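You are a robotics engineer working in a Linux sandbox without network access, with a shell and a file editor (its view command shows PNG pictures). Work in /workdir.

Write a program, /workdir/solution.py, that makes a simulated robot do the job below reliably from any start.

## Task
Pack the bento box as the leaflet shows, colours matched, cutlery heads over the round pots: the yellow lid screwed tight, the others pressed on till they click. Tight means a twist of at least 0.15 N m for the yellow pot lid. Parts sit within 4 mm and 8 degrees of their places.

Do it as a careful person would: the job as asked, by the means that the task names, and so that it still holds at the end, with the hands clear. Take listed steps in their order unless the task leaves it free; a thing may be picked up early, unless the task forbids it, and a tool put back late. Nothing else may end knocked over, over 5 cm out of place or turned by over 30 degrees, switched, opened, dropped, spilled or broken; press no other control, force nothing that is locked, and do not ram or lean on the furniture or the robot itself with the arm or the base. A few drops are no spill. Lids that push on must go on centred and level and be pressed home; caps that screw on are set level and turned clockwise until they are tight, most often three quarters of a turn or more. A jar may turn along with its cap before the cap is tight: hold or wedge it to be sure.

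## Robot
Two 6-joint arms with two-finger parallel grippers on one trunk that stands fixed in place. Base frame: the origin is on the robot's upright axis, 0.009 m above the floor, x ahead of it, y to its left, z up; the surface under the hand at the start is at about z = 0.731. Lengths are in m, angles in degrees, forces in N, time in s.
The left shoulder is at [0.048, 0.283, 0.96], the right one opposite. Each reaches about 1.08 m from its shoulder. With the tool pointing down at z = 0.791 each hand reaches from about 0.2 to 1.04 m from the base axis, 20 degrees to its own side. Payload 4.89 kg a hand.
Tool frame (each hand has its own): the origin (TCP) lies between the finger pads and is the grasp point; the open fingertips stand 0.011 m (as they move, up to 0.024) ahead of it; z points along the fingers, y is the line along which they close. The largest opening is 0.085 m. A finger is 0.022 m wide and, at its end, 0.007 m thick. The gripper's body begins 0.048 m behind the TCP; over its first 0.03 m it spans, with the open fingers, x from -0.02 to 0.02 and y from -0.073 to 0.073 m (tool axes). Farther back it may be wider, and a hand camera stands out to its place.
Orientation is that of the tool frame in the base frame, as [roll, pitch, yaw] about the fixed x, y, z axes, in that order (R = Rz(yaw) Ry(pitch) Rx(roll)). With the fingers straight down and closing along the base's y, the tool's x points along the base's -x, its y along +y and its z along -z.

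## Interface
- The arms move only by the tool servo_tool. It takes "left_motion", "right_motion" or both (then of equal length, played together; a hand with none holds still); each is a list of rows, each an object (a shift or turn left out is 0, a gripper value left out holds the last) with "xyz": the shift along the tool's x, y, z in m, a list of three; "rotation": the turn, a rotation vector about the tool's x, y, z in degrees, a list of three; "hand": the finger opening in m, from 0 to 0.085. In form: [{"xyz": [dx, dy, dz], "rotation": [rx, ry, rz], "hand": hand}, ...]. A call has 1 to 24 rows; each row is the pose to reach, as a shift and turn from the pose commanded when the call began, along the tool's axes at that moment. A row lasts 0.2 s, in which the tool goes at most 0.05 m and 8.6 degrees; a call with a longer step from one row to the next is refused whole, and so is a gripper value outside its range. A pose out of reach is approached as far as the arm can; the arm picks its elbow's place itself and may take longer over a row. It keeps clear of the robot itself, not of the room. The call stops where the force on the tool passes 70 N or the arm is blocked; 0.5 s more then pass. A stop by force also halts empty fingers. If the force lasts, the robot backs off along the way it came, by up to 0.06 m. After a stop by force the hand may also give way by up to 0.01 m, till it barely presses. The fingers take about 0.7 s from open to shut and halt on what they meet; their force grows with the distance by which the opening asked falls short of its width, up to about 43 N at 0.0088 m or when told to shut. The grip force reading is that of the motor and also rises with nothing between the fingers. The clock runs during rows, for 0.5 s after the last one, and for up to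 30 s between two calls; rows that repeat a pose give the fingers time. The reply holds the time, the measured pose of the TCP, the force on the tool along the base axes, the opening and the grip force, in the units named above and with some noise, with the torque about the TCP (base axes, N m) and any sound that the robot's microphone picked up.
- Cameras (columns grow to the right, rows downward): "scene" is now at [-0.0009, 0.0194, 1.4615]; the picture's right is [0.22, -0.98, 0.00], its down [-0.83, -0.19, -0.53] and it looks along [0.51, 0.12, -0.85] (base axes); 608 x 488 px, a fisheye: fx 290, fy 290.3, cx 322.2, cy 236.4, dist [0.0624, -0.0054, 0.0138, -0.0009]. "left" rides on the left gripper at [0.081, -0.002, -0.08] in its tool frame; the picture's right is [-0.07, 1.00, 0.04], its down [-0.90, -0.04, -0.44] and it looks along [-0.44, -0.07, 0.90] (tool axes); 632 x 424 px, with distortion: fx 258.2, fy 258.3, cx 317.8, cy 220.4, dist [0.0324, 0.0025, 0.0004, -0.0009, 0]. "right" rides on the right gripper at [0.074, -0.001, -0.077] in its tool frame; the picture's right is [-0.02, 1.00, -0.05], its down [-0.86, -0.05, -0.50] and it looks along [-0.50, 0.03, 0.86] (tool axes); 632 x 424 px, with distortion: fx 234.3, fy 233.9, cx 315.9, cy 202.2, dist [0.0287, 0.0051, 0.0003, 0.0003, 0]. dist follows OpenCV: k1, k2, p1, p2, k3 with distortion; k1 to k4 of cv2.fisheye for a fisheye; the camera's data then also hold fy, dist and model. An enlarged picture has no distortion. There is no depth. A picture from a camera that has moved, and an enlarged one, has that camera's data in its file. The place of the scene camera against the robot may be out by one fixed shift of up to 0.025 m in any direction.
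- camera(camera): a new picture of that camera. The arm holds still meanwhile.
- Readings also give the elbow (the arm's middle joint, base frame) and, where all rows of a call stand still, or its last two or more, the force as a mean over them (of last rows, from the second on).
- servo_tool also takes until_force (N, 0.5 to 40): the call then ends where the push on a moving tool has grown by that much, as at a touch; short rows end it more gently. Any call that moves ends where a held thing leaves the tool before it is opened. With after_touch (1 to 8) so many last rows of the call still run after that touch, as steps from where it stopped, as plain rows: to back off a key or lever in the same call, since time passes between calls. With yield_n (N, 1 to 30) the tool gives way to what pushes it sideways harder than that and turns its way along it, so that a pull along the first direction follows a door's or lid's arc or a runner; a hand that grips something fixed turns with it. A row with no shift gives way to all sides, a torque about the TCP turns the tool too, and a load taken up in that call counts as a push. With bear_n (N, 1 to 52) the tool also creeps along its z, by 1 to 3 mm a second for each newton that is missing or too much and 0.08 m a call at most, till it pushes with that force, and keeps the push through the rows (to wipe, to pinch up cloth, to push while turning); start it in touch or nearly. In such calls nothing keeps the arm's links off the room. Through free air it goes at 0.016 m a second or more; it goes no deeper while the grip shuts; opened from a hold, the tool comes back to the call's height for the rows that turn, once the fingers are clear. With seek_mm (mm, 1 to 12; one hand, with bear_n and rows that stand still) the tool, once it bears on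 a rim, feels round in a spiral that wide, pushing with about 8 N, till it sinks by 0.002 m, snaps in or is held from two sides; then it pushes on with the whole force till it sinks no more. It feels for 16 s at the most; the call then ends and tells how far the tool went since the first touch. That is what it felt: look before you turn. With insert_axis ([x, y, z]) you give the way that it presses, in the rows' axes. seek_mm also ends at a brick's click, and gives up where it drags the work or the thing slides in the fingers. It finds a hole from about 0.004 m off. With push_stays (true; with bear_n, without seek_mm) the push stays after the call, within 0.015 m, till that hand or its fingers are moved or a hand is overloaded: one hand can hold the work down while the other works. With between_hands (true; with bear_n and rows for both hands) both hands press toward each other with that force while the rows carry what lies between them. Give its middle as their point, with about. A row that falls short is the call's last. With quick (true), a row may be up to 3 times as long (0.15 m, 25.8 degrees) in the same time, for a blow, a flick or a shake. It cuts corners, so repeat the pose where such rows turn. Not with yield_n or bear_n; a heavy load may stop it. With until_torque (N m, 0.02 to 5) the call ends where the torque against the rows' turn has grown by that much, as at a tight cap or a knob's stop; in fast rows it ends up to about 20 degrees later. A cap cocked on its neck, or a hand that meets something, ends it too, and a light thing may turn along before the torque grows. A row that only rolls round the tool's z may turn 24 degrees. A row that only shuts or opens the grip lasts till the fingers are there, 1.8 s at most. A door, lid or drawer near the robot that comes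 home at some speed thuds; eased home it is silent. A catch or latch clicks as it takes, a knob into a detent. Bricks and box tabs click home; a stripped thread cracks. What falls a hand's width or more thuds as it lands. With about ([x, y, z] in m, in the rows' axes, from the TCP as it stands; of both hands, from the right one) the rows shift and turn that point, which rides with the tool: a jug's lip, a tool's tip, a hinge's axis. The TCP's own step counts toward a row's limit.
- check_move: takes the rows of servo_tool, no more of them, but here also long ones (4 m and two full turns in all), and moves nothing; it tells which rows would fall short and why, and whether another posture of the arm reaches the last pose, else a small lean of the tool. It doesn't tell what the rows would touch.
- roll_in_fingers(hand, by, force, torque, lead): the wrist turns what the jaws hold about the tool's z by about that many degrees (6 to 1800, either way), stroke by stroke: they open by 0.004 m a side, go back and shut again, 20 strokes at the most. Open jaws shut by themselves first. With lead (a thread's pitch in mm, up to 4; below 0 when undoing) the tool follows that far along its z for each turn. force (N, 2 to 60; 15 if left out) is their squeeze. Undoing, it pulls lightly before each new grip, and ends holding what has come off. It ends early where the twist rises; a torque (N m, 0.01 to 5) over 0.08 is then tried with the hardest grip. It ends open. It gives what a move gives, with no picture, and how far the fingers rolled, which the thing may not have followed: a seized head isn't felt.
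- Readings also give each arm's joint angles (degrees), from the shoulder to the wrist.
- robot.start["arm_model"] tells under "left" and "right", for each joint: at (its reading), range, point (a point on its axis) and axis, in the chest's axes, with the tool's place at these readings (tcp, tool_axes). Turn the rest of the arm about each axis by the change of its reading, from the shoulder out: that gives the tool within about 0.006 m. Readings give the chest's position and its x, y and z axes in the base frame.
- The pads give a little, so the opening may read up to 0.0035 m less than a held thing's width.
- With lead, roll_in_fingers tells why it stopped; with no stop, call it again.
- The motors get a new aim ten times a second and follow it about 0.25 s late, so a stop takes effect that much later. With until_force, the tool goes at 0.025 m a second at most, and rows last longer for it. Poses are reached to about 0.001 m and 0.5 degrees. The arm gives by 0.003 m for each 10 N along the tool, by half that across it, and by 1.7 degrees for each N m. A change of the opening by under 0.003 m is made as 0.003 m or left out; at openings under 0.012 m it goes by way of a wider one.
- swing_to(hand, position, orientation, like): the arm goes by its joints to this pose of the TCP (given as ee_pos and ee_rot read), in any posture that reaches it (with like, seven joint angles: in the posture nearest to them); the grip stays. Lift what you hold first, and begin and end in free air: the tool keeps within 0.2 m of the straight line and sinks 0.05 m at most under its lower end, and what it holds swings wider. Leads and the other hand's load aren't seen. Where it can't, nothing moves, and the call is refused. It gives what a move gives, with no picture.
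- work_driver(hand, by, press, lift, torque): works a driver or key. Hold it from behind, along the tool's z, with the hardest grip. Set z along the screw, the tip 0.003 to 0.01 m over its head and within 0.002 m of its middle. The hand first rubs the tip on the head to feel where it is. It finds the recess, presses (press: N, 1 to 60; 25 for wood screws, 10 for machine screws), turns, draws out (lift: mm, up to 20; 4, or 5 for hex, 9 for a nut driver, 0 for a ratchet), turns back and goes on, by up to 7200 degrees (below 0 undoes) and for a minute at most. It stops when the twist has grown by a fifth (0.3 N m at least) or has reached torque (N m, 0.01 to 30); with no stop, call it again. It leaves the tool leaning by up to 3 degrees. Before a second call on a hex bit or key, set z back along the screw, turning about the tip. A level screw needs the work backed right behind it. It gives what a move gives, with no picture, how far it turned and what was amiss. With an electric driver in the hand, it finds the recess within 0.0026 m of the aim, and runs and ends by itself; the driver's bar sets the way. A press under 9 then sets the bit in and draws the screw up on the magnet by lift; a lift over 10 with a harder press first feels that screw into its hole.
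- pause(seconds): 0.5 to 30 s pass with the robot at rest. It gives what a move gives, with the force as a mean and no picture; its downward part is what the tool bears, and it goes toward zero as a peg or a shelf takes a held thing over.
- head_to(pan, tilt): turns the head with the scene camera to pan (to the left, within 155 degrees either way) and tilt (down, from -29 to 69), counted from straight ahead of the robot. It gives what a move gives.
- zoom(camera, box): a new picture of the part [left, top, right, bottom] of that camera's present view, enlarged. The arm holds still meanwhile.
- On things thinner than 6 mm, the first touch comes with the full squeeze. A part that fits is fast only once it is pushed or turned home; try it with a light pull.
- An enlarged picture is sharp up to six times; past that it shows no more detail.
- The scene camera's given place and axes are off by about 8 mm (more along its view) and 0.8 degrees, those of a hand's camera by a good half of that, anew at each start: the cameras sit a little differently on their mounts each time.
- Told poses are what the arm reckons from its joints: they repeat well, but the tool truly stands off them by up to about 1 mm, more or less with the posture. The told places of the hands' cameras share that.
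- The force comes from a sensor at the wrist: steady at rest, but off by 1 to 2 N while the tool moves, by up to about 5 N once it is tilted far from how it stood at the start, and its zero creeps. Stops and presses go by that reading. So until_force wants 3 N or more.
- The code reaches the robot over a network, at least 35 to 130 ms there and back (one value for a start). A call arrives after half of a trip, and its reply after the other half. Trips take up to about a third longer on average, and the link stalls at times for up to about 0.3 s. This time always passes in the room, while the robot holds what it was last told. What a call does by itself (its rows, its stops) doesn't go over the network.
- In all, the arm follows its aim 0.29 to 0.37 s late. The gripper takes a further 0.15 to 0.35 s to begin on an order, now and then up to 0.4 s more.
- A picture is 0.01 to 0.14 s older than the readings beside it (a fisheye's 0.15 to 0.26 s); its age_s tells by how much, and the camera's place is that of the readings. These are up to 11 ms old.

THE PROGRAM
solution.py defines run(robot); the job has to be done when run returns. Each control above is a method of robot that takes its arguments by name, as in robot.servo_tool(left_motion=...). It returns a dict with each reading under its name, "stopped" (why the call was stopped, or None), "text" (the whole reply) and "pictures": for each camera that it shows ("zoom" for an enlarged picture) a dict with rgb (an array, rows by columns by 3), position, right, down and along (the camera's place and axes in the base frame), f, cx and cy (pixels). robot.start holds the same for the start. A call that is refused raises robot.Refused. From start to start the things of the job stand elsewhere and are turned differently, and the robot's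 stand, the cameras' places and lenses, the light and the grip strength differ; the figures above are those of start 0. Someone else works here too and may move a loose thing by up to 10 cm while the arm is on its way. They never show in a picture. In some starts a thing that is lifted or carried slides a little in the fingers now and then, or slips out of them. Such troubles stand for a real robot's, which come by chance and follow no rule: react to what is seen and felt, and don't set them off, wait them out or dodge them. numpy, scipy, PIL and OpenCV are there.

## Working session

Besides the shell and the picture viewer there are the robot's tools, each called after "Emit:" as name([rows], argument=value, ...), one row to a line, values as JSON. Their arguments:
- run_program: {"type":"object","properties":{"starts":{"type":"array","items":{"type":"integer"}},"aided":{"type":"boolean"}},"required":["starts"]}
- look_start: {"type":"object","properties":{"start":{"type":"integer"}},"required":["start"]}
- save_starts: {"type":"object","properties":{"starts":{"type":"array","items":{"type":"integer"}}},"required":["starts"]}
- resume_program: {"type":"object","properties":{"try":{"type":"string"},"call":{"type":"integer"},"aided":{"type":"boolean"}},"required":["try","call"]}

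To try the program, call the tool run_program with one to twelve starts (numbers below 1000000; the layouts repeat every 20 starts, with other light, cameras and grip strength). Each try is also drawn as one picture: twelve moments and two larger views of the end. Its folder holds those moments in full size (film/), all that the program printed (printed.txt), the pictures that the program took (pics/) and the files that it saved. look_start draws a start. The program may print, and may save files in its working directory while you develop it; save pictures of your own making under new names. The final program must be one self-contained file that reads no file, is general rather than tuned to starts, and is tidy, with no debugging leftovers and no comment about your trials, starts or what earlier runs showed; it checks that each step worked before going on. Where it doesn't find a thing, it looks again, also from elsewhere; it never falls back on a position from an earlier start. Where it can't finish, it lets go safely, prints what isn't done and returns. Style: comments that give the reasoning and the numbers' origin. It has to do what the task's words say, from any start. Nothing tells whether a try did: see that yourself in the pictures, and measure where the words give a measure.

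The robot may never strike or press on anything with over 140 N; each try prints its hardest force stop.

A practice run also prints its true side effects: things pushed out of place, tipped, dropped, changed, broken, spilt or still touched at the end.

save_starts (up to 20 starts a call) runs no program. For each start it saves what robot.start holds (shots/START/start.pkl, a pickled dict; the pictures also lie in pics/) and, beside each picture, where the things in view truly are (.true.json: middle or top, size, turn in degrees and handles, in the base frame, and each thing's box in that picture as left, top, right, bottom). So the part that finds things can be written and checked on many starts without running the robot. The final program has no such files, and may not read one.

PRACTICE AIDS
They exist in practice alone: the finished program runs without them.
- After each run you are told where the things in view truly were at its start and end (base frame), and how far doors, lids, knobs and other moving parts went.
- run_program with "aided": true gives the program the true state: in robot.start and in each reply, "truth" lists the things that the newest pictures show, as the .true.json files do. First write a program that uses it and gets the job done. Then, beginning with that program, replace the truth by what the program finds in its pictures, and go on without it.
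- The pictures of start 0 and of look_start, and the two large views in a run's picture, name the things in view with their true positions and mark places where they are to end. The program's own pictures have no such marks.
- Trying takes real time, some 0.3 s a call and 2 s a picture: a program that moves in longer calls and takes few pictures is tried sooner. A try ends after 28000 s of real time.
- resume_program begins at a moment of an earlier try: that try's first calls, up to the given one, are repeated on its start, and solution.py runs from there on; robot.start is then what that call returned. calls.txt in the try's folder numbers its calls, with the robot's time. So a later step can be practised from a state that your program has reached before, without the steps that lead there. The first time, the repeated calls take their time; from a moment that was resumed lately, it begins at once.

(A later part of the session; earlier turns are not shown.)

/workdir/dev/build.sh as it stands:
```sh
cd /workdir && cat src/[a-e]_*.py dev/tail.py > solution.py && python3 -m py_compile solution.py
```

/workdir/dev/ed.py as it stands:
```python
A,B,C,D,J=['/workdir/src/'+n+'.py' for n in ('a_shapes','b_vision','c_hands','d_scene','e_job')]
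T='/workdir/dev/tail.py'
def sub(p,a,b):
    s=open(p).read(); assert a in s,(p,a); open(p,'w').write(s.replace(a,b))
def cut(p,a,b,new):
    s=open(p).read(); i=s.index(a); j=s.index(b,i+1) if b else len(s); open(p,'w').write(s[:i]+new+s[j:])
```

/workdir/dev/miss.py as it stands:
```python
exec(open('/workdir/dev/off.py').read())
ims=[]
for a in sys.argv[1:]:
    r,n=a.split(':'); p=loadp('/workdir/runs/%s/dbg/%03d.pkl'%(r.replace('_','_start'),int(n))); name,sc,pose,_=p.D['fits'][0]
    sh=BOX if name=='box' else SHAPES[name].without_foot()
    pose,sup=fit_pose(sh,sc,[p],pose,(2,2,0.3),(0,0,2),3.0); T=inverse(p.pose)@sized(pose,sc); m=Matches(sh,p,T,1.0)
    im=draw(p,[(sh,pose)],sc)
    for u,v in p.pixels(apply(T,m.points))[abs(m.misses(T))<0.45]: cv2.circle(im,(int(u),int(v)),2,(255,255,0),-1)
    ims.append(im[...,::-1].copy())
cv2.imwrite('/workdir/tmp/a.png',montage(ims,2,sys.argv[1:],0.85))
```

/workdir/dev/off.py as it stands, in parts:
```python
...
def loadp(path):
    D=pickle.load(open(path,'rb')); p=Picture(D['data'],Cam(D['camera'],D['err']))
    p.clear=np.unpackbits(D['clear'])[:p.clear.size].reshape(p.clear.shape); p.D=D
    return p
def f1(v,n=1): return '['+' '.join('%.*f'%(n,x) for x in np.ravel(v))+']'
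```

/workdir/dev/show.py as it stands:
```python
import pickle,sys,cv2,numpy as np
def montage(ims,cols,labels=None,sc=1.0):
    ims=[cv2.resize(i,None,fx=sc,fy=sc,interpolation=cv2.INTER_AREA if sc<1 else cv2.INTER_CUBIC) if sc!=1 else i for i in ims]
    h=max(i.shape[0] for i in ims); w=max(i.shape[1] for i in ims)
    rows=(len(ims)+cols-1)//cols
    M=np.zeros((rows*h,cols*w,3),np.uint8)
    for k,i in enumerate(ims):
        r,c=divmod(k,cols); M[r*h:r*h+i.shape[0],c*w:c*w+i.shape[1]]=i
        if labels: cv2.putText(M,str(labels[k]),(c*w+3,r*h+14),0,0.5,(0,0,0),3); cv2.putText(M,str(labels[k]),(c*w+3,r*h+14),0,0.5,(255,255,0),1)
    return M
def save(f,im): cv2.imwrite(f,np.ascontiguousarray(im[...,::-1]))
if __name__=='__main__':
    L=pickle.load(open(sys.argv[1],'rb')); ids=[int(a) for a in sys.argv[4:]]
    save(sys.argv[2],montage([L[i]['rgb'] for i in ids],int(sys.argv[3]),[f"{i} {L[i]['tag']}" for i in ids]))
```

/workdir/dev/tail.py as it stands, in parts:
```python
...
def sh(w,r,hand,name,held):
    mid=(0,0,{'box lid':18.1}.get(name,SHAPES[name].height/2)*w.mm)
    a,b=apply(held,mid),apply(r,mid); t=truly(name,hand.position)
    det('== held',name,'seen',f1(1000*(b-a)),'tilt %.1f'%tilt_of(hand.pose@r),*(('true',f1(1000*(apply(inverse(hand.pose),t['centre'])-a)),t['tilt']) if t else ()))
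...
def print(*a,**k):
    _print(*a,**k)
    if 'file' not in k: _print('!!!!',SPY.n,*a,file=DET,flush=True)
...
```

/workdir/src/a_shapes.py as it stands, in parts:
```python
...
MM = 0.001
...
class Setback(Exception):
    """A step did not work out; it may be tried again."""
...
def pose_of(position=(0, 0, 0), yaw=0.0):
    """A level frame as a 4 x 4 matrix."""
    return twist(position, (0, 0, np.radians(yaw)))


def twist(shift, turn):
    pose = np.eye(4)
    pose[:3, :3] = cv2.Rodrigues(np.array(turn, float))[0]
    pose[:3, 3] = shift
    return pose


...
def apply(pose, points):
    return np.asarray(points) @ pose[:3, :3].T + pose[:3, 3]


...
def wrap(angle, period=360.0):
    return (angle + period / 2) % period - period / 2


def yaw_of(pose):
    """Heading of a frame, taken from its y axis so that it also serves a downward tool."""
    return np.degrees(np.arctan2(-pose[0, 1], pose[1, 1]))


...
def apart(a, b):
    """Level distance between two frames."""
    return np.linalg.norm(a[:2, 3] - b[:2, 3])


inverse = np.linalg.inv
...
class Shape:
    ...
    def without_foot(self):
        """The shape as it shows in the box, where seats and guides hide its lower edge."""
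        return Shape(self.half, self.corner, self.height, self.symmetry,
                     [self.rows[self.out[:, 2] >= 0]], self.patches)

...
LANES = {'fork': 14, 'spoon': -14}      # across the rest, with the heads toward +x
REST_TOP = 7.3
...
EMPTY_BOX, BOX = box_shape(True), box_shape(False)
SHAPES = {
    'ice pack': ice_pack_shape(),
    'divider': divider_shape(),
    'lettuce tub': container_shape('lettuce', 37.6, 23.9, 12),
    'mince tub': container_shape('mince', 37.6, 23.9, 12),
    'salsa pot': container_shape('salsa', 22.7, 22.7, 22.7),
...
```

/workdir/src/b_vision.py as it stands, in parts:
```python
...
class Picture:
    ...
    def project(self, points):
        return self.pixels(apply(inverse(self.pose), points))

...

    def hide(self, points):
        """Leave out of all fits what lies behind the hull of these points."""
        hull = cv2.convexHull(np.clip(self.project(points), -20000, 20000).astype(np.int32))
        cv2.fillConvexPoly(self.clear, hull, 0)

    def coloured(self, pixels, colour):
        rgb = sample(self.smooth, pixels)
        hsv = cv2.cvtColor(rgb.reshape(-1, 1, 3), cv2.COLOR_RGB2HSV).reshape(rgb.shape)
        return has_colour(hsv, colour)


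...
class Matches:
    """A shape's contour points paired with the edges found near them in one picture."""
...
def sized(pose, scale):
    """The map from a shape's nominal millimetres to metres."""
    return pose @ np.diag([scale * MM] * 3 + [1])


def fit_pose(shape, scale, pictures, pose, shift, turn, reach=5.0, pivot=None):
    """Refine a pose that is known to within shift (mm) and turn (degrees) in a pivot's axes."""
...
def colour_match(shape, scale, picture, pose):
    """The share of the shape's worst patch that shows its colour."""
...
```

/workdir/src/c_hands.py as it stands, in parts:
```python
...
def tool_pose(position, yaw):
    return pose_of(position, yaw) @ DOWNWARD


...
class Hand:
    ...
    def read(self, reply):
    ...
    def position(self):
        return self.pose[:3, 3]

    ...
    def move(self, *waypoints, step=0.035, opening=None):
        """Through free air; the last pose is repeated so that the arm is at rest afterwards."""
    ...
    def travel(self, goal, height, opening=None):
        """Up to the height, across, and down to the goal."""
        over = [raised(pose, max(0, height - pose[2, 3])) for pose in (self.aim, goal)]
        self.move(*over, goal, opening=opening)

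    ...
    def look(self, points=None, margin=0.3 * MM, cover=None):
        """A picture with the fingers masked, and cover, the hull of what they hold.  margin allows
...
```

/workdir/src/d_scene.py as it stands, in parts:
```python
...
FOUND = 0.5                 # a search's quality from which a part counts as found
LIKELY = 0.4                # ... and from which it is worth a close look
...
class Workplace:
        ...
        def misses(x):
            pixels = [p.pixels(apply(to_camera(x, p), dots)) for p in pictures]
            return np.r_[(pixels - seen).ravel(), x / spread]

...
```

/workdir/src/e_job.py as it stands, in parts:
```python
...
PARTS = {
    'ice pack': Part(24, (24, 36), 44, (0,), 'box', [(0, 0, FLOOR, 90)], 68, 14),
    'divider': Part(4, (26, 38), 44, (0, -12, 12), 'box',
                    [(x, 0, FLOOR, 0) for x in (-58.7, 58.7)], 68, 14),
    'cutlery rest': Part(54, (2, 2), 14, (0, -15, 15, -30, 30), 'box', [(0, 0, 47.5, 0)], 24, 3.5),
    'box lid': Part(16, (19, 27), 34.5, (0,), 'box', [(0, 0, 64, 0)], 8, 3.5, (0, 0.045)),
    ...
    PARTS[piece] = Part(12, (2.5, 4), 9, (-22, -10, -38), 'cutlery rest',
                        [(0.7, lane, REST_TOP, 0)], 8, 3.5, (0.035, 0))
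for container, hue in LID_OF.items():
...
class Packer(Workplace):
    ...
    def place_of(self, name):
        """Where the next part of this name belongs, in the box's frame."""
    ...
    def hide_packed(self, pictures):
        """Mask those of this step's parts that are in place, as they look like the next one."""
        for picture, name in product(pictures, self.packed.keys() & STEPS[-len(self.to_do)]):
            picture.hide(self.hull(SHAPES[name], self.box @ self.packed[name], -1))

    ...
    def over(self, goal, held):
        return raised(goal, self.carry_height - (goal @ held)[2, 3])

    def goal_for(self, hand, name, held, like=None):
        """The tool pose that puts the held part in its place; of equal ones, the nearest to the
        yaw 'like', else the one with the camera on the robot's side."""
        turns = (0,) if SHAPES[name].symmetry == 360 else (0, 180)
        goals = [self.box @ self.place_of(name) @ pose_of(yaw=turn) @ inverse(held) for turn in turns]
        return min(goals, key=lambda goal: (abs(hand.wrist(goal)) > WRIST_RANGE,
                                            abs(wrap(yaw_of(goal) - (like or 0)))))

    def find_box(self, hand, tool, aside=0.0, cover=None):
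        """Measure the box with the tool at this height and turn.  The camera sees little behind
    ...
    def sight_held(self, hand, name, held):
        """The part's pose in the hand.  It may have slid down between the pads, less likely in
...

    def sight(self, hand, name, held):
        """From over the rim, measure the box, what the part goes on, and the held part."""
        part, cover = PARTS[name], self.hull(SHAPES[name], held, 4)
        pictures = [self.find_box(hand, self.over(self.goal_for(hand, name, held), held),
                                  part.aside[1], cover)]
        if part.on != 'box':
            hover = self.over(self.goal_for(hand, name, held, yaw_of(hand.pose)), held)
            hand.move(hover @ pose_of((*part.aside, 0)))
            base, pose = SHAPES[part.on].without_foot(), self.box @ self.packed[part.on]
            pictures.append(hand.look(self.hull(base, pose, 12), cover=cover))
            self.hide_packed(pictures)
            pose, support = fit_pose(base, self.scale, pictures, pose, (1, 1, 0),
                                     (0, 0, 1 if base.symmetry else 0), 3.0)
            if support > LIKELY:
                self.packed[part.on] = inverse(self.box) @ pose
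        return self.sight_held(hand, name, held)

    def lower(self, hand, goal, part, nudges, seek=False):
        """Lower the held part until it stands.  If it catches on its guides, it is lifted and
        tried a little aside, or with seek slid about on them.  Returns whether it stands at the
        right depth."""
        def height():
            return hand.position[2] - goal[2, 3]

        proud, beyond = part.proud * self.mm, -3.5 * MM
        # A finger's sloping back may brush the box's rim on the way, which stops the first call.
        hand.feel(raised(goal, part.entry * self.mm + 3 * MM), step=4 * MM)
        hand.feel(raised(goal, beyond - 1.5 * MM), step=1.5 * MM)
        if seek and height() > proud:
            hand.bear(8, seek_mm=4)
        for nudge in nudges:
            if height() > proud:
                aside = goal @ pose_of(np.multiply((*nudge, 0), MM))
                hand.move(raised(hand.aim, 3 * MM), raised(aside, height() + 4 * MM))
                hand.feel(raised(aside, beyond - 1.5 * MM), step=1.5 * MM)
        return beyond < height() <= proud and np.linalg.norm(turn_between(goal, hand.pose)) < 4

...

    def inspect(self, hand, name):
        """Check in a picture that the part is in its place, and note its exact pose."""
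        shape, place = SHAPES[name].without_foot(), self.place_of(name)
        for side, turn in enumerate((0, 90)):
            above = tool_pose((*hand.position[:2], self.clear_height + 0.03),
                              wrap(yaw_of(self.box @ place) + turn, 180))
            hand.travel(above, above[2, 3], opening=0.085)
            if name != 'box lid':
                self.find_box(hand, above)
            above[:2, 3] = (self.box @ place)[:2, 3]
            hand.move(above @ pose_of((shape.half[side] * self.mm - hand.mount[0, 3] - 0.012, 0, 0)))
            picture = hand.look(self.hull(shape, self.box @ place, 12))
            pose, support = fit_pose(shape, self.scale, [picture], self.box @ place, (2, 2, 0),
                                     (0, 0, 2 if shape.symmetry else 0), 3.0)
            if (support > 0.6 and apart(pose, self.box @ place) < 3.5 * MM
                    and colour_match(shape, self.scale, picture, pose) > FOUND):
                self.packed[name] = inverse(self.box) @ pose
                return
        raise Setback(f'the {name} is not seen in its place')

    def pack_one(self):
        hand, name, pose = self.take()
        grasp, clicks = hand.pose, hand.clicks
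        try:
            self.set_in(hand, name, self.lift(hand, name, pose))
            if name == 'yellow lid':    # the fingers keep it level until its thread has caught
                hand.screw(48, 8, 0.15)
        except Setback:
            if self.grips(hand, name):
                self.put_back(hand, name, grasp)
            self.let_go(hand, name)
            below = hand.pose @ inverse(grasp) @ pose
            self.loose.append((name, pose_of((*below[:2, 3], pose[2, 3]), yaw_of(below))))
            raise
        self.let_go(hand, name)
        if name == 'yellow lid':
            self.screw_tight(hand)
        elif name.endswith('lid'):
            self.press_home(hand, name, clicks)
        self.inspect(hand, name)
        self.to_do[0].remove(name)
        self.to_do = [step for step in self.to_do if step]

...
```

```bash
cd /workdir && python3 - <<'E'
exec(open('dev/ed.py').read())
sub(B,"""    def hide(self, points):
        \"\"\"Leave out of all fits what lies behind the hull of these points.\"\"\"
        hull = cv2.convexHull(np.clip(self.project(points), -20000, 20000).astype(np.int32))
        cv2.fillConvexPoly(self.clear, hull, 0)
""","""    def silhouette(self, points):
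        hull = cv2.convexHull(np.clip(self.project(points), -20000, 20000).astype(np.int32))
        return cv2.fillConvexPoly(np.zeros_like(self.clear), hull, 1)

    def hide(self, points):
        \"\"\"Leave out of all fits what lies behind the hull of these points.\"\"\"
        self.clear &= 1 - self.silhouette(points)

    def hide_all_but(self, points):
        self.clear &= self.silhouette(points)
""")
E
cat > dev/wall.py <<'E'
# refit sight / inspect fits with the wall mask; compare with the truth
import re
exec(open('/workdir/dev/off.py').read())
TN={'spoon':'travel spoon','fork':'travel fork','green lid':'green tub lid','brown lid':'brown tub lid','red lid':'red pot lid','yellow lid':'yellow pot lid','box lid':'bento lid'}
res={}
for d in sorted(glob.glob('/workdir/runs/%s_start*'%sys.argv[1])):
    box=None
    for l in open(d+'/detail.txt'):
        m=re.match(r'\s*(\d+) fit (\w+) (.*) (\d\.\d\d) d \[(.*?)\] \[(.*?)\] at \[(.*?)\] (\S+)$',l)
        if not m: continue
        n,who,name=int(m[1]),m[2],m[3]; v=lambda k:np.array(m[k].split(),float)
        pose=pose_of(v(7)/1000,float(m[8]))
        if who=='find_box': box=pose
        if who not in('sight','inspect') or name=='box lid': continue
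        guess=pose@inverse(twist(v(5)/1000,np.radians(v(6))))
        ps=[loadp(d+'/dbg/%03d.pkl'%k) for k in ((n,n+2) if who=='sight' else (n,))]
        s=ps[0].D['fits'][0][1]; sh=SHAPES[name].without_foot(); k=1 if who=='sight' else 2
        out=[]
        for masked in (0,1):
            if masked:
                for p in ps: p.hide_all_but(apply(sized(box,s),np.split(BOX.hull-float(sys.argv[2])*np.sign(BOX.hull)*(1,1,0),2)[1]))
            q,sup=fit_pose(sh,s,ps,guess,(k,k,0),(0,0,k if sh.symmetry else 0),3.0)
            c=[t for t in ps[-1].D['truth'] if t['name']==TN.get(name,name)]
            t=min(c,key=lambda t:np.linalg.norm(np.array(t['centre'])-q[:3,3])) if c else None
            e=apply(inverse(q),t['centre'])[:2]*1000 if t else (np.nan,np.nan)
            out+=[sup,*e,colour_match(sh,s,ps[-1],q)]
        res.setdefault((who,name),[]).append((d[14:]+':%d'%n,out))
for k,r in res.items():
    a=np.array([x[1] for x in r])
    print('%-8s %-13s n %d sup min %.2f med %.2f rms %s max %s | sup min %.2f med %.2f rms %s max %s col %.2f'%(*k,len(a),a[:,0].min(),np.median(a[:,0]),f1(np.sqrt(np.nanmean(a[:,1:3]**2,0))),f1(np.nanmax(abs(a[:,1:3]),0)),a[:,4].min(),np.median(a[:,4]),f1(np.sqrt(np.nanmean(a[:,5:7]**2,0))),f1(np.nanmax(abs(a[:,5:7]),0)),a[:,7].min()),r[np.nanargmax(abs(a[:,5:7]).max(1))][0])
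E
python3 dev/wall.py '02[2567]' 4.5
```

```text
inspect  ice pack      n 19 sup min 0.58 med 0.84 rms [1.0 0.5] max [2.4 1.0] | sup min 0.56 med 0.84 rms [1.0 0.5] max [2.4 1.0] col 1.00 026_start49:79
inspect  divider       n 37 sup min 0.67 med 0.97 rms [0.9 0.6] max [2.7 1.6] | sup min 0.67 med 0.97 rms [0.9 0.6] max [2.7 1.6] col 0.80 026_start21:109
inspect  dressing pot  n 18 sup min 1.00 med 1.00 rms [0.5 0.5] max [1.2 1.0] | sup min 1.00 med 1.00 rms [0.5 0.5] max [1.2 1.0] col 1.00 025_start29:188
inspect  salsa pot     n 18 sup min 0.98 med 1.00 rms [0.6 0.5] max [1.7 1.1] | sup min 0.98 med 1.00 rms [0.6 0.5] max [1.7 1.1] col 0.67 025_start29:163
inspect  mince tub     n 17 sup min 0.98 med 1.00 rms [0.6 0.5] max [1.3 0.9] | sup min 0.98 med 1.00 rms [0.6 0.5] max [1.3 0.9] col 0.87 026_start21:215
inspect  lettuce tub   n 17 sup min 0.79 med 1.00 rms [0.6 0.8] max [1.3 1.4] | sup min 0.79 med 1.00 rms [0.6 0.8] max [1.3 1.4] col 1.00 022_start29:264
sight    dressing pot  n 17 sup min 0.94 med 1.00 rms [0.7 0.4] max [1.6 0.6] | sup min 0.94 med 1.00 rms [0.7 0.4] max [1.6 0.6] col 1.00 022_start29:277
inspect  yellow lid    n 17 sup min 1.00 med 1.00 rms [0.6 0.5] max [1.5 1.1] | sup min 1.00 med 1.00 rms [0.6 0.5] max [1.5 1.1] col 1.00 022_start29:330
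sight    lettuce tub   n 18 sup min 0.76 med 0.94 rms [0.8 0.7] max [1.6 1.3] | sup min 0.76 med 0.94 rms [0.8 0.7] max [1.6 1.3] col 1.00 025_start29:317
inspect  green lid     n 17 sup min 0.87 med 1.00 rms [0.6 0.6] max [1.2 1.4] | sup min 0.87 med 1.00 rms [0.6 0.6] max [1.2 1.4] col 1.00 025_start29:342
sight    salsa pot     n 17 sup min 0.89 med 1.00 rms [0.6 0.5] max [1.2 1.1] | sup min 0.89 med 1.00 rms [0.6 0.5] max [1.2 1.1] col 0.67 025_start29:402
inspect  red lid       n 17 sup min 1.00 med 1.00 rms [0.5 0.4] max [1.2 1.1] | sup min 1.00 med 1.00 rms [0.5 0.4] max [1.2 1.1] col 1.00 026_start26:351
sight    mince tub     n 19 sup min 0.74 med 0.98 rms [0.7 0.6] max [1.7 1.1] | sup min 0.74 med 0.98 rms [0.7 0.6] max [1.7 1.1] col 0.83 022_start29:399
inspect  brown lid     n 17 sup min 1.00 med 1.00 rms [0.4 0.5] max [0.9 0.9] | sup min 1.00 med 1.00 rms [0.4 0.5] max [0.9 0.9] col 1.00 022_start8:408
inspect  cutlery rest  n 16 sup min 0.80 med 0.85 rms [0.8 0.5] max [2.2 1.1] | sup min 0.80 med 0.85 rms [0.8 0.5] max [2.2 1.1] col 1.00 025_start28:453
sight    cutlery rest  n 33 sup min 0.75 med 0.90 rms [1.7 0.5] max [3.3 1.5] | sup min 0.75 med 0.91 rms [1.8 0.5] max [4.0 1.5] col 0.17 025_start28:468
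inspect  fork          n 17 sup min 0.78 med 0.86 rms [0.8 0.5] max [2.4 0.8] | sup min 0.78 med 0.86 rms [0.8 0.5] max [2.4 0.8] col 1.00 025_start28:501
inspect  spoon         n 16 sup min 0.75 med 0.83 rms [0.7 0.6] max [2.0 1.4] | sup min 0.75 med 0.83 rms [0.7 0.6] max [2.0 1.4] col 0.83 025_start28:541
```

```bash
cd /workdir && cat > dev/w2.py <<'E'
exec(open('/workdir/dev/off.py').read())
d='/workdir/runs/027_start22'
ps=[loadp(d+'/dbg/%03d.pkl'%k) for k in (521,523)]
s=ps[0].D['fits'][0][1]; box=ps[0].D['fits'][0][2]; pose=ps[0].D['fits'][1][2]; sh=SHAPES['cutlery rest'].without_foot()
ims=[]
for p in ps:
    p.hide_all_but(apply(sized(box,s),np.split(BOX.hull-4.5*np.sign(BOX.hull)*(1,1,0),2)[1]))
    im=(p.rgb*255).astype(np.uint8).copy(); im[p.clear==0]=im[p.clear==0]*0.5+(80,0,80)
    for dx in (0,-3):
        T=inverse(p.pose)@sized(pose@pose_of((dx*MM,0,0)),s); m=Matches(sh,p,T,3.0)
        print(dx,[(tuple(a.round(0)[:2]),round(b,2)) for a,b in zip(m.points,m.misses(T))])
    for u,v in m.edges: cv2.circle(im,(int(u),int(v)),2,(255,255,0),-1)
    ims.append(im)
cv2.imwrite('/workdir/tmp/a.png',np.hstack([i[:min(j.shape[0] for j in ims)] for i in ims])[...,::-1])
E
python3 dev/w2.py | sed 's/np.float64//g; s/[()]//g'
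```

```text
0 [-20.0, 27.0, 0.23, -24.0, 27.0, 0.21, -28.0, 27.0, 0.13, -32.0, 27.0, 0.1, -36.0, 27.0, 0.12, -40.0, 27.0, 0.08, -44.0, 27.0, 0.14, -48.0, 27.0, 0.2, -52.0, 27.0, 0.1, -56.0, 27.0, 0.15, -60.0, 27.0, 0.14, -64.0, 27.0, 0.03, -68.0, 27.0, 0.01, -72.0, 27.0, -0.0, -76.0, 27.0, 0.14, -80.0, 27.0, 0.15, -84.0, 27.0, 0.11, -88.0, 27.0, 0.14, -92.0, 27.0, 0.21, -96.0, 27.0, 0.29, -100.0, 27.0, 0.23, -104.0, 27.0, 0.51, -108.0, 27.0, 0.36, -108.0, -27.0, 0.56, -104.0, -27.0, 0.16, -100.0, -27.0, 0.17, -96.0, -27.0, 0.18, -92.0, -27.0, 0.18, -88.0, -27.0, 0.17, -84.0, -27.0, 0.11, -80.0, -27.0, 0.09, -76.0, -27.0, 0.11]
-3 [-16.0, 27.0, 0.24, -20.0, 27.0, 0.17, -24.0, 27.0, 0.11, -28.0, 27.0, 0.08, -32.0, 27.0, 0.11, -36.0, 27.0, 0.12, -40.0, 27.0, 0.16, -44.0, 27.0, 0.22, -48.0, 27.0, 0.15, -52.0, 27.0, 0.13, -56.0, 27.0, 0.24, -60.0, 27.0, 0.12, -64.0, 27.0, 0.09, -68.0, 27.0, 0.06, -72.0, 27.0, 0.1, -76.0, 27.0, 0.09, -80.0, 27.0, 0.07, -84.0, 27.0, 0.17, -88.0, 27.0, 0.22, -92.0, 27.0, 0.25, -96.0, 27.0, 0.28, -100.0, 27.0, 0.45, -104.0, 27.0, 0.81, -108.0, 27.0, 0.81, -108.0, -27.0, 1.26, -104.0, -27.0, 1.02, -100.0, -27.0, 0.23, -96.0, -27.0, 0.17, -92.0, -27.0, 0.15, -88.0, -27.0, 0.18, -84.0, -27.0, 0.17, -80.0, -27.0, 0.15, -76.0, -27.0, 0.11, -72.0, -27.0, 0.08]
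0 [-108.0, -27.0, 0.61, -104.0, -27.0, 0.15, -100.0, -27.0, 0.13, -96.0, -27.0, 0.12, -92.0, -27.0, 0.11, -88.0, -27.0, 0.07, -84.0, -27.0, 0.07, -80.0, -27.0, 0.08, -76.0, -27.0, 0.05]
-3 [-104.0, -27.0, 1.03, -100.0, -27.0, 0.12, -96.0, -27.0, 0.1, -92.0, -27.0, 0.08, -88.0, -27.0, 0.09, -84.0, -27.0, 0.08, -80.0, -27.0, 0.07, -76.0, -27.0, 0.07, -72.0, -27.0, 0.05]
```

View /workdir/tmp/a.png

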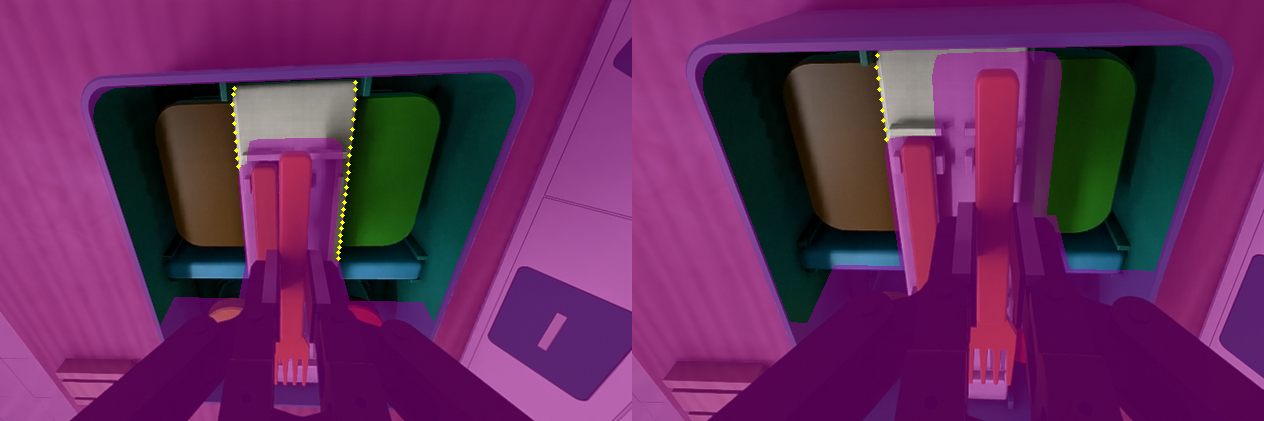

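```bash
cd /workdir && python3 - <<'E'
exec(open('dev/ed.py').read())
cut(B,"    def silhouette(self, points):","    def coloured(","""    def hide(self, points):
        \"\"\"Leave out of all fits what lies behind the hull of these points.\"\"\"
        hull = cv2.convexHull(np.clip(self.project(points), -20000, 20000).astype(np.int32))
        cv2.fillConvexPoly(self.clear, hull, 0)

""")
E
cat dev/ed.py; sed -n '/def hide/,/def told_pose/p' src/b_vision.py
cat > dev/w3.py <<'E'
import re
exec(open('/workdir/dev/off.py').read())
ims=[]
for d in sorted(glob.glob('/workdir/runs/%s_start*'%sys.argv[1])):
    pieces={}; line=d[14:]
    for l in open(d+'/detail.txt'):
        m=re.match(r'\s*(\d+) fit (\w+) (.*) (\d\.\d\d) d \[(.*?)\] \[(.*?)\] at \[(.*?)\] (\S+)$',l)
        if not m: continue
        n,who,name=int(m[1]),m[2],m[3]; v=lambda k:np.array(m[k].split(),float)
        pose=pose_of(v(7)/1000,float(m[8]))
        if who=='find_box': box=pose; nb=n
        if who!='inspect' or name not in('cutlery rest','fork','spoon'): continue
        ps=[loadp(d+'/dbg/%03d.pkl'%k) for k in (nb,n)]; s=ps[0].D['fits'][0][1]
        if name!='cutlery rest': pieces[name]=inverse(box)@pose
        for p in ps:
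            for k,q in pieces.items(): p.hide(apply(sized(box@q,s),SHAPES[k].hull+float(sys.argv[2])*np.sign(SHAPES[k].hull)*(1,1,0)))
        sh=SHAPES['cutlery rest'].without_foot()
        t=[t for t in ps[-1].D['truth'] if t['name']=='cutlery rest'][0]
        line+=' | '+name[:2]
        for pp in (ps,ps[1:]):
            q,sup=fit_pose(sh,s,pp,box@pose_of((0,0,47.5*s*MM)),(2,2,0),(0,0,2),3.0)
            line+=' %.2f %4.1f'%(sup,apply(inverse(q),t['centre'])[0]*1000*np.sign(q[0,0]*ps[1].pose[0,2]+q[1,0]*ps[1].pose[1,2]))
    print(line)
E
python3 dev/w3.py '02[12567]' 1.5
```

```text
A,B,C,D,J=['/workdir/src/'+n+'.py' for n in ('a_shapes','b_vision','c_hands','d_scene','e_job')]
T='/workdir/dev/tail.py'
def sub(p,a,b):
    s=open(p).read(); assert a in s,(p,a); open(p,'w').write(s.replace(a,b))
def cut(p,a,b,new):
    s=open(p).read(); i=s.index(a); j=s.index(b,i+1) if b else len(s); open(p,'w').write(s[:i]+new+s[j:])
    def hide(self, points):
        """Leave out of all fits what lies behind the hull of these points."""
        hull = cv2.convexHull(np.clip(self.project(points), -20000, 20000).astype(np.int32))
        cv2.fillConvexPoly(self.clear, hull, 0)

    def coloured(self, pixels, colour):
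        rgb = sample(self.smooth, pixels)
        hsv = cv2.cvtColor(rgb.reshape(-1, 1, 3), cv2.COLOR_RGB2HSV).reshape(rgb.shape)
        return has_colour(hsv, colour)


def told_pose(data):
021_start5 | cu 0.97  0.0 0.98 -0.1 | sp 0.92  0.1 0.95  0.1 | fo 0.91 -0.2 1.00  0.2
021_start7 | cu 0.90 -0.2 0.90 -0.3 | sp 0.97 -0.5 0.96 -0.4 | fo 0.97 -0.1 1.00  0.3
021_start9 | cu 0.95 -0.5 0.95 -0.6 | fo 0.86  0.2 0.99  0.4 | sp 0.91 -0.5 1.00 -0.5
022_start1 | cu 0.81 -0.0 0.85 -0.5 | fo 0.78  0.1 0.90  0.2 | sp 0.90 -0.6 1.00  1.7
022_start2 | cu 0.95 -0.2 0.97 -0.1 | sp 0.90 -0.1 0.93  0.0 | fo 0.91 -0.6 1.00 -0.5
022_start29
022_start3 | cu 0.95 -0.5 0.95 -0.5 | fo 0.80 -0.8 0.99 -0.5 | sp 0.92 -0.9 1.00  0.5
022_start6 | cu 0.94 -0.1 0.94 -0.2 | sp 0.91  0.0 0.94  0.3 | fo 0.94 -0.5 1.00  0.5
022_start8 | cu 0.87 -0.1 0.85 -0.1 | fo 0.92 -0.3 0.99 -0.4 | sp 0.90  0.2 1.00  0.7
025_start20 | cu 0.95 -0.6 0.96 -0.4 | sp 0.96 -0.7 0.99 -0.4 | fo 0.91 -1.4 1.00 -1.1
025_start24 | cu 0.92 -0.2 0.91 -0.2 | sp 0.98  0.1 0.99  0.2 | fo 0.96 -0.9 1.00  2.2
025_start25
025_start27 | cu 0.87 -0.7 0.85 -1.1 | sp 0.96  0.5 0.98  0.6 | fo 0.89 -0.4 1.00  1.4
025_start28 | cu 0.88 -1.7 0.91 -1.8 | fo 0.94 -1.8 0.95 -1.9 | fo 0.84  0.3 1.00  0.6 | sp 1.00 -1.3 1.00  1.9
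025_start29 | cu 0.83 -0.1 0.85 -0.1 | fo 0.84  0.7 0.99  0.8 | sp 0.91 -0.9 1.00 -0.2
026_start21 | cu 0.88 -0.3 0.81 -0.3 | fo 0.93 -0.1 0.98  0.1 | sp 0.95 -0.3 1.00 -0.3
026_start22 | cu 0.94 -0.3 0.93 -0.5 | sp 0.92 -0.3 0.95 -0.3
026_start23 | cu 0.85 -0.5 0.80 -0.6 | fo 0.94 -0.1 0.96  0.0 | sp 0.91  0.7 1.00  0.9
026_start25 | cu 0.90 -0.8 0.84 -0.9 | sp 0.93  0.1 0.95  0.3 | fo 0.93 -1.2 1.00 -1.5
026_start26 | cu 0.78 -0.7 0.89 -1.4 | sp 0.79 -0.6 0.91 -0.4 | fo 0.96 -2.0 1.00  0.2
026_start49 | cu 0.87  0.5 0.87  0.4 | fo 0.95 -0.4 0.99 -0.4 | sp 0.93 -1.1 1.00 -1.4
027_start22 | fo 0.55 -0.7 0.44 -1.1
```

```bash
cd /workdir && python3 - <<'E'
exec(open('dev/ed.py').read())
sub(J,"self.box @ self.packed[name], -1))","self.box @ self.packed[name], 1.5))")
cut(J,"    def sight(self, hand, name, held):","    def lower(",'''    def remeasure(self, name, pictures, shift):
        """Update the pose of a packed part that may have shifted (mm, along and across it)."""
        shape = SHAPES[name].without_foot()
        self.hide_packed(pictures)
        pose, support = fit_pose(shape, self.scale, pictures, self.box @ self.packed[name],
                                 (*shift, 0), (0, 0, 1 if shape.symmetry else 0), 3.0)
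        if support > LIKELY:
            self.packed[name] = inverse(self.box) @ pose

    def sight(self, hand, name, held):
        """From over the rim, measure the box, what the part goes on, and the held part."""
        part, cover = PARTS[name], self.hull(SHAPES[name], held, 4)
        pictures = [self.find_box(hand, self.over(self.goal_for(hand, name, held), held),
                                  part.aside[1], cover)]
        if part.on != 'box':
            hover = self.over(self.goal_for(hand, name, held, yaw_of(hand.pose)), held)
            hand.move(hover @ pose_of((*part.aside, 0)))
            base = self.hull(SHAPES[part.on], self.box @ self.packed[part.on], 12)
            pictures.append(hand.look(base, cover=cover))
            # The hand hides all that would tell where the rest lies lengthwise.
            self.remeasure(part.on, pictures, (0 if name in LANES else 1, 1))
        return self.sight_held(hand, name, held)

''')
cut(J,"    def inspect(self, hand, name):","    def pack_one(",'''    def inspect(self, hand, name):
        """Check in a picture that the part is in its place, and note its exact pose."""
        shape, place = SHAPES[name].without_foot(), self.place_of(name)
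        for side, turn in enumerate((0, 90)):
            above = tool_pose((*hand.position[:2], self.clear_height + 0.03),
                              wrap(yaw_of(self.box @ place) + turn, 180))
            hand.travel(above, above[2, 3], opening=0.085)
            pictures = [] if name == 'box lid' else [self.find_box(hand, above)]
            above[:2, 3] = (self.box @ place)[:2, 3]
            hand.move(above @ pose_of((shape.half[side] * self.mm - hand.mount[0, 3] - 0.012, 0, 0)))
            pictures.append(hand.look(self.hull(shape, self.box @ place, 12)))
            pose, support = fit_pose(shape, self.scale, pictures[-1:], self.box @ place, (2, 2, 0),
                                     (0, 0, 2 if shape.symmetry else 0), 3.0)
            if support < 0.6 or colour_match(shape, self.scale, pictures[-1], pose) < FOUND:
                continue
            if name in LANES:       # the rest may have slid along with it
                for picture in pictures:
                    picture.hide(self.hull(shape, pose, 1.5))
                self.remeasure('cutlery rest', pictures, (2, 2))
            if apart(pose, self.box @ self.place_of(name)) < 3.5 * MM:
                self.packed[name] = inverse(self.box) @ pose
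                return
        raise Setback(f'the {name} is not seen in its place')

''')
sub(J,"[(0.7, lane, REST_TOP, 0)], 8, 3.5, (0.035, 0))","[(0.7, lane, REST_TOP, 0)], 8, 2.5, (0.035, 0))")
E
sh dev/build.sh; cat dev/cfg.json; python3 dev/miss.py 026_49:79 026_21:109; grep -h "inspect ice pack\|inspect divider 0.[67]" runs/02[256]_*/detail.txt /dev/null -H | cut -c1-120 | grep "0\.[567]"  | grep -v "pack 0.[89]"
```

```text
{}
runs/022_start2/detail.txt:    71 fit inspect ice pack 0.74 d [0.6 0.3 0.0] [0.0 0.0 0.0] at [680.1 10.6 734.8] -5.2
runs/022_start29/detail.txt:    106 fit inspect ice pack 0.77 d [-0.8 -0.2 0.0] [0.0 0.0 0.0] at [647.4 -125.1 741.3] -8
runs/022_start8/detail.txt:    71 fit inspect ice pack 0.73 d [-0.8 -0.4 0.0] [0.0 0.0 -0.2] at [706.6 -12.1 734.4] 5.0
runs/025_start25/detail.txt:    158 fit inspect divider 0.78 d [2.8 -1.3 0.0] [0.0 0.0 -2.0] at [499.1 126.3 743.0] -101
runs/026_start21/detail.txt:    82 fit inspect ice pack 0.72 d [-0.2 0.2 0.0] [0.0 0.0 0.3] at [473.2 27.4 745.4] -89.7
runs/026_start22/detail.txt:    104 fit inspect ice pack 0.63 d [-1.0 -0.2 0.0] [0.0 0.0 -0.0] at [734.2 36.5 734.7] -4.
runs/026_start22/detail.txt:    147 fit inspect divider 0.67 d [-0.9 0.2 0.0] [0.0 0.0 0.0] at [730.2 -24.7 734.7] -94.2
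runs/026_start25/detail.txt:    108 fit inspect divider 0.75 d [1.0 -0.3 0.0] [0.0 0.0 -0.1] at [482.8 21.3 743.0] -100.
runs/026_start26/detail.txt:    80 fit inspect ice pack 0.62 d [0.5 0.6 0.0] [0.0 0.0 -0.1] at [564.1 -8.0 736.4] -0.3
runs/026_start26/detail.txt:    109 fit inspect divider 0.67 d [0.1 -0.1 0.0] [0.0 0.0 0.0] at [563.9 -69.4 736.4] -90.3
runs/026_start26/detail.txt:    154 fit inspect divider 0.71 d [-0.4 0.5 0.0] [0.0 0.0 -0.1] at [565.1 53.8 736.4] -89.9
runs/026_start49/detail.txt:    79 fit inspect ice pack 0.55 d [-1.0 0.2 0.0] [0.0 0.0 0.1] at [647.7 -123.0 741.6] -8.0
runs/026_start49/detail.txt:    84 fit inspect ice pack 0.74 d [1.1 0.4 0.0] [0.0 0.0 0.2] at [649.7 -123.2 741.6] -7.9
```

View /workdir/tmp/a.png

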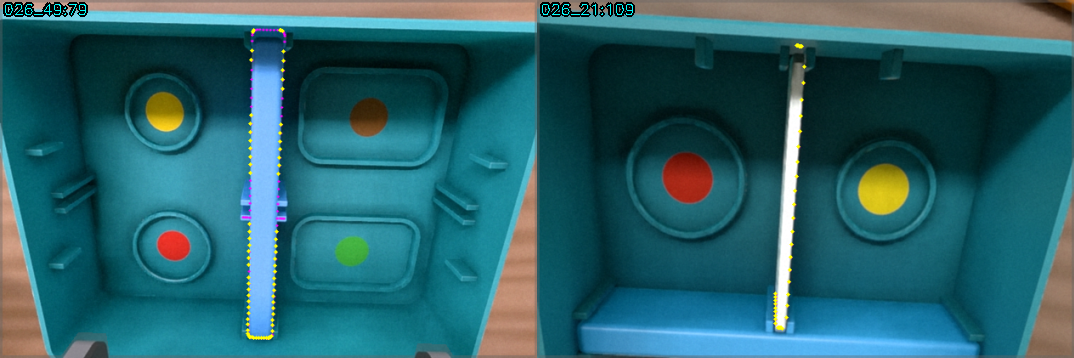

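```bash
cd /workdir && python3 - <<'E'
exec(open('dev/ed.py').read())
sub(J,"""        shape, place = SHAPES[name].without_foot(), self.place_of(name)
""","""        shape, place = SHAPES[name].without_foot(), self.place_of(name)
        enough = 0.45 if name in ('ice pack', 'divider') else 0.65      # slots shade their ends
""")
sub(J,"if support < 0.6 or colour_match","if support < enough or colour_match")
E
sh dev/build.sh; cat dev/s.sh
```

```text
python3 /workdir/dev/sum.py $1 | grep "^##\|^!!\|scale\|NUDG\|SEEK\|LOW\|seen\|NO\|room -\|yellow" | sed "s/ | h\([0-9-]\)/ h\1/g" | cut -c1-250
```

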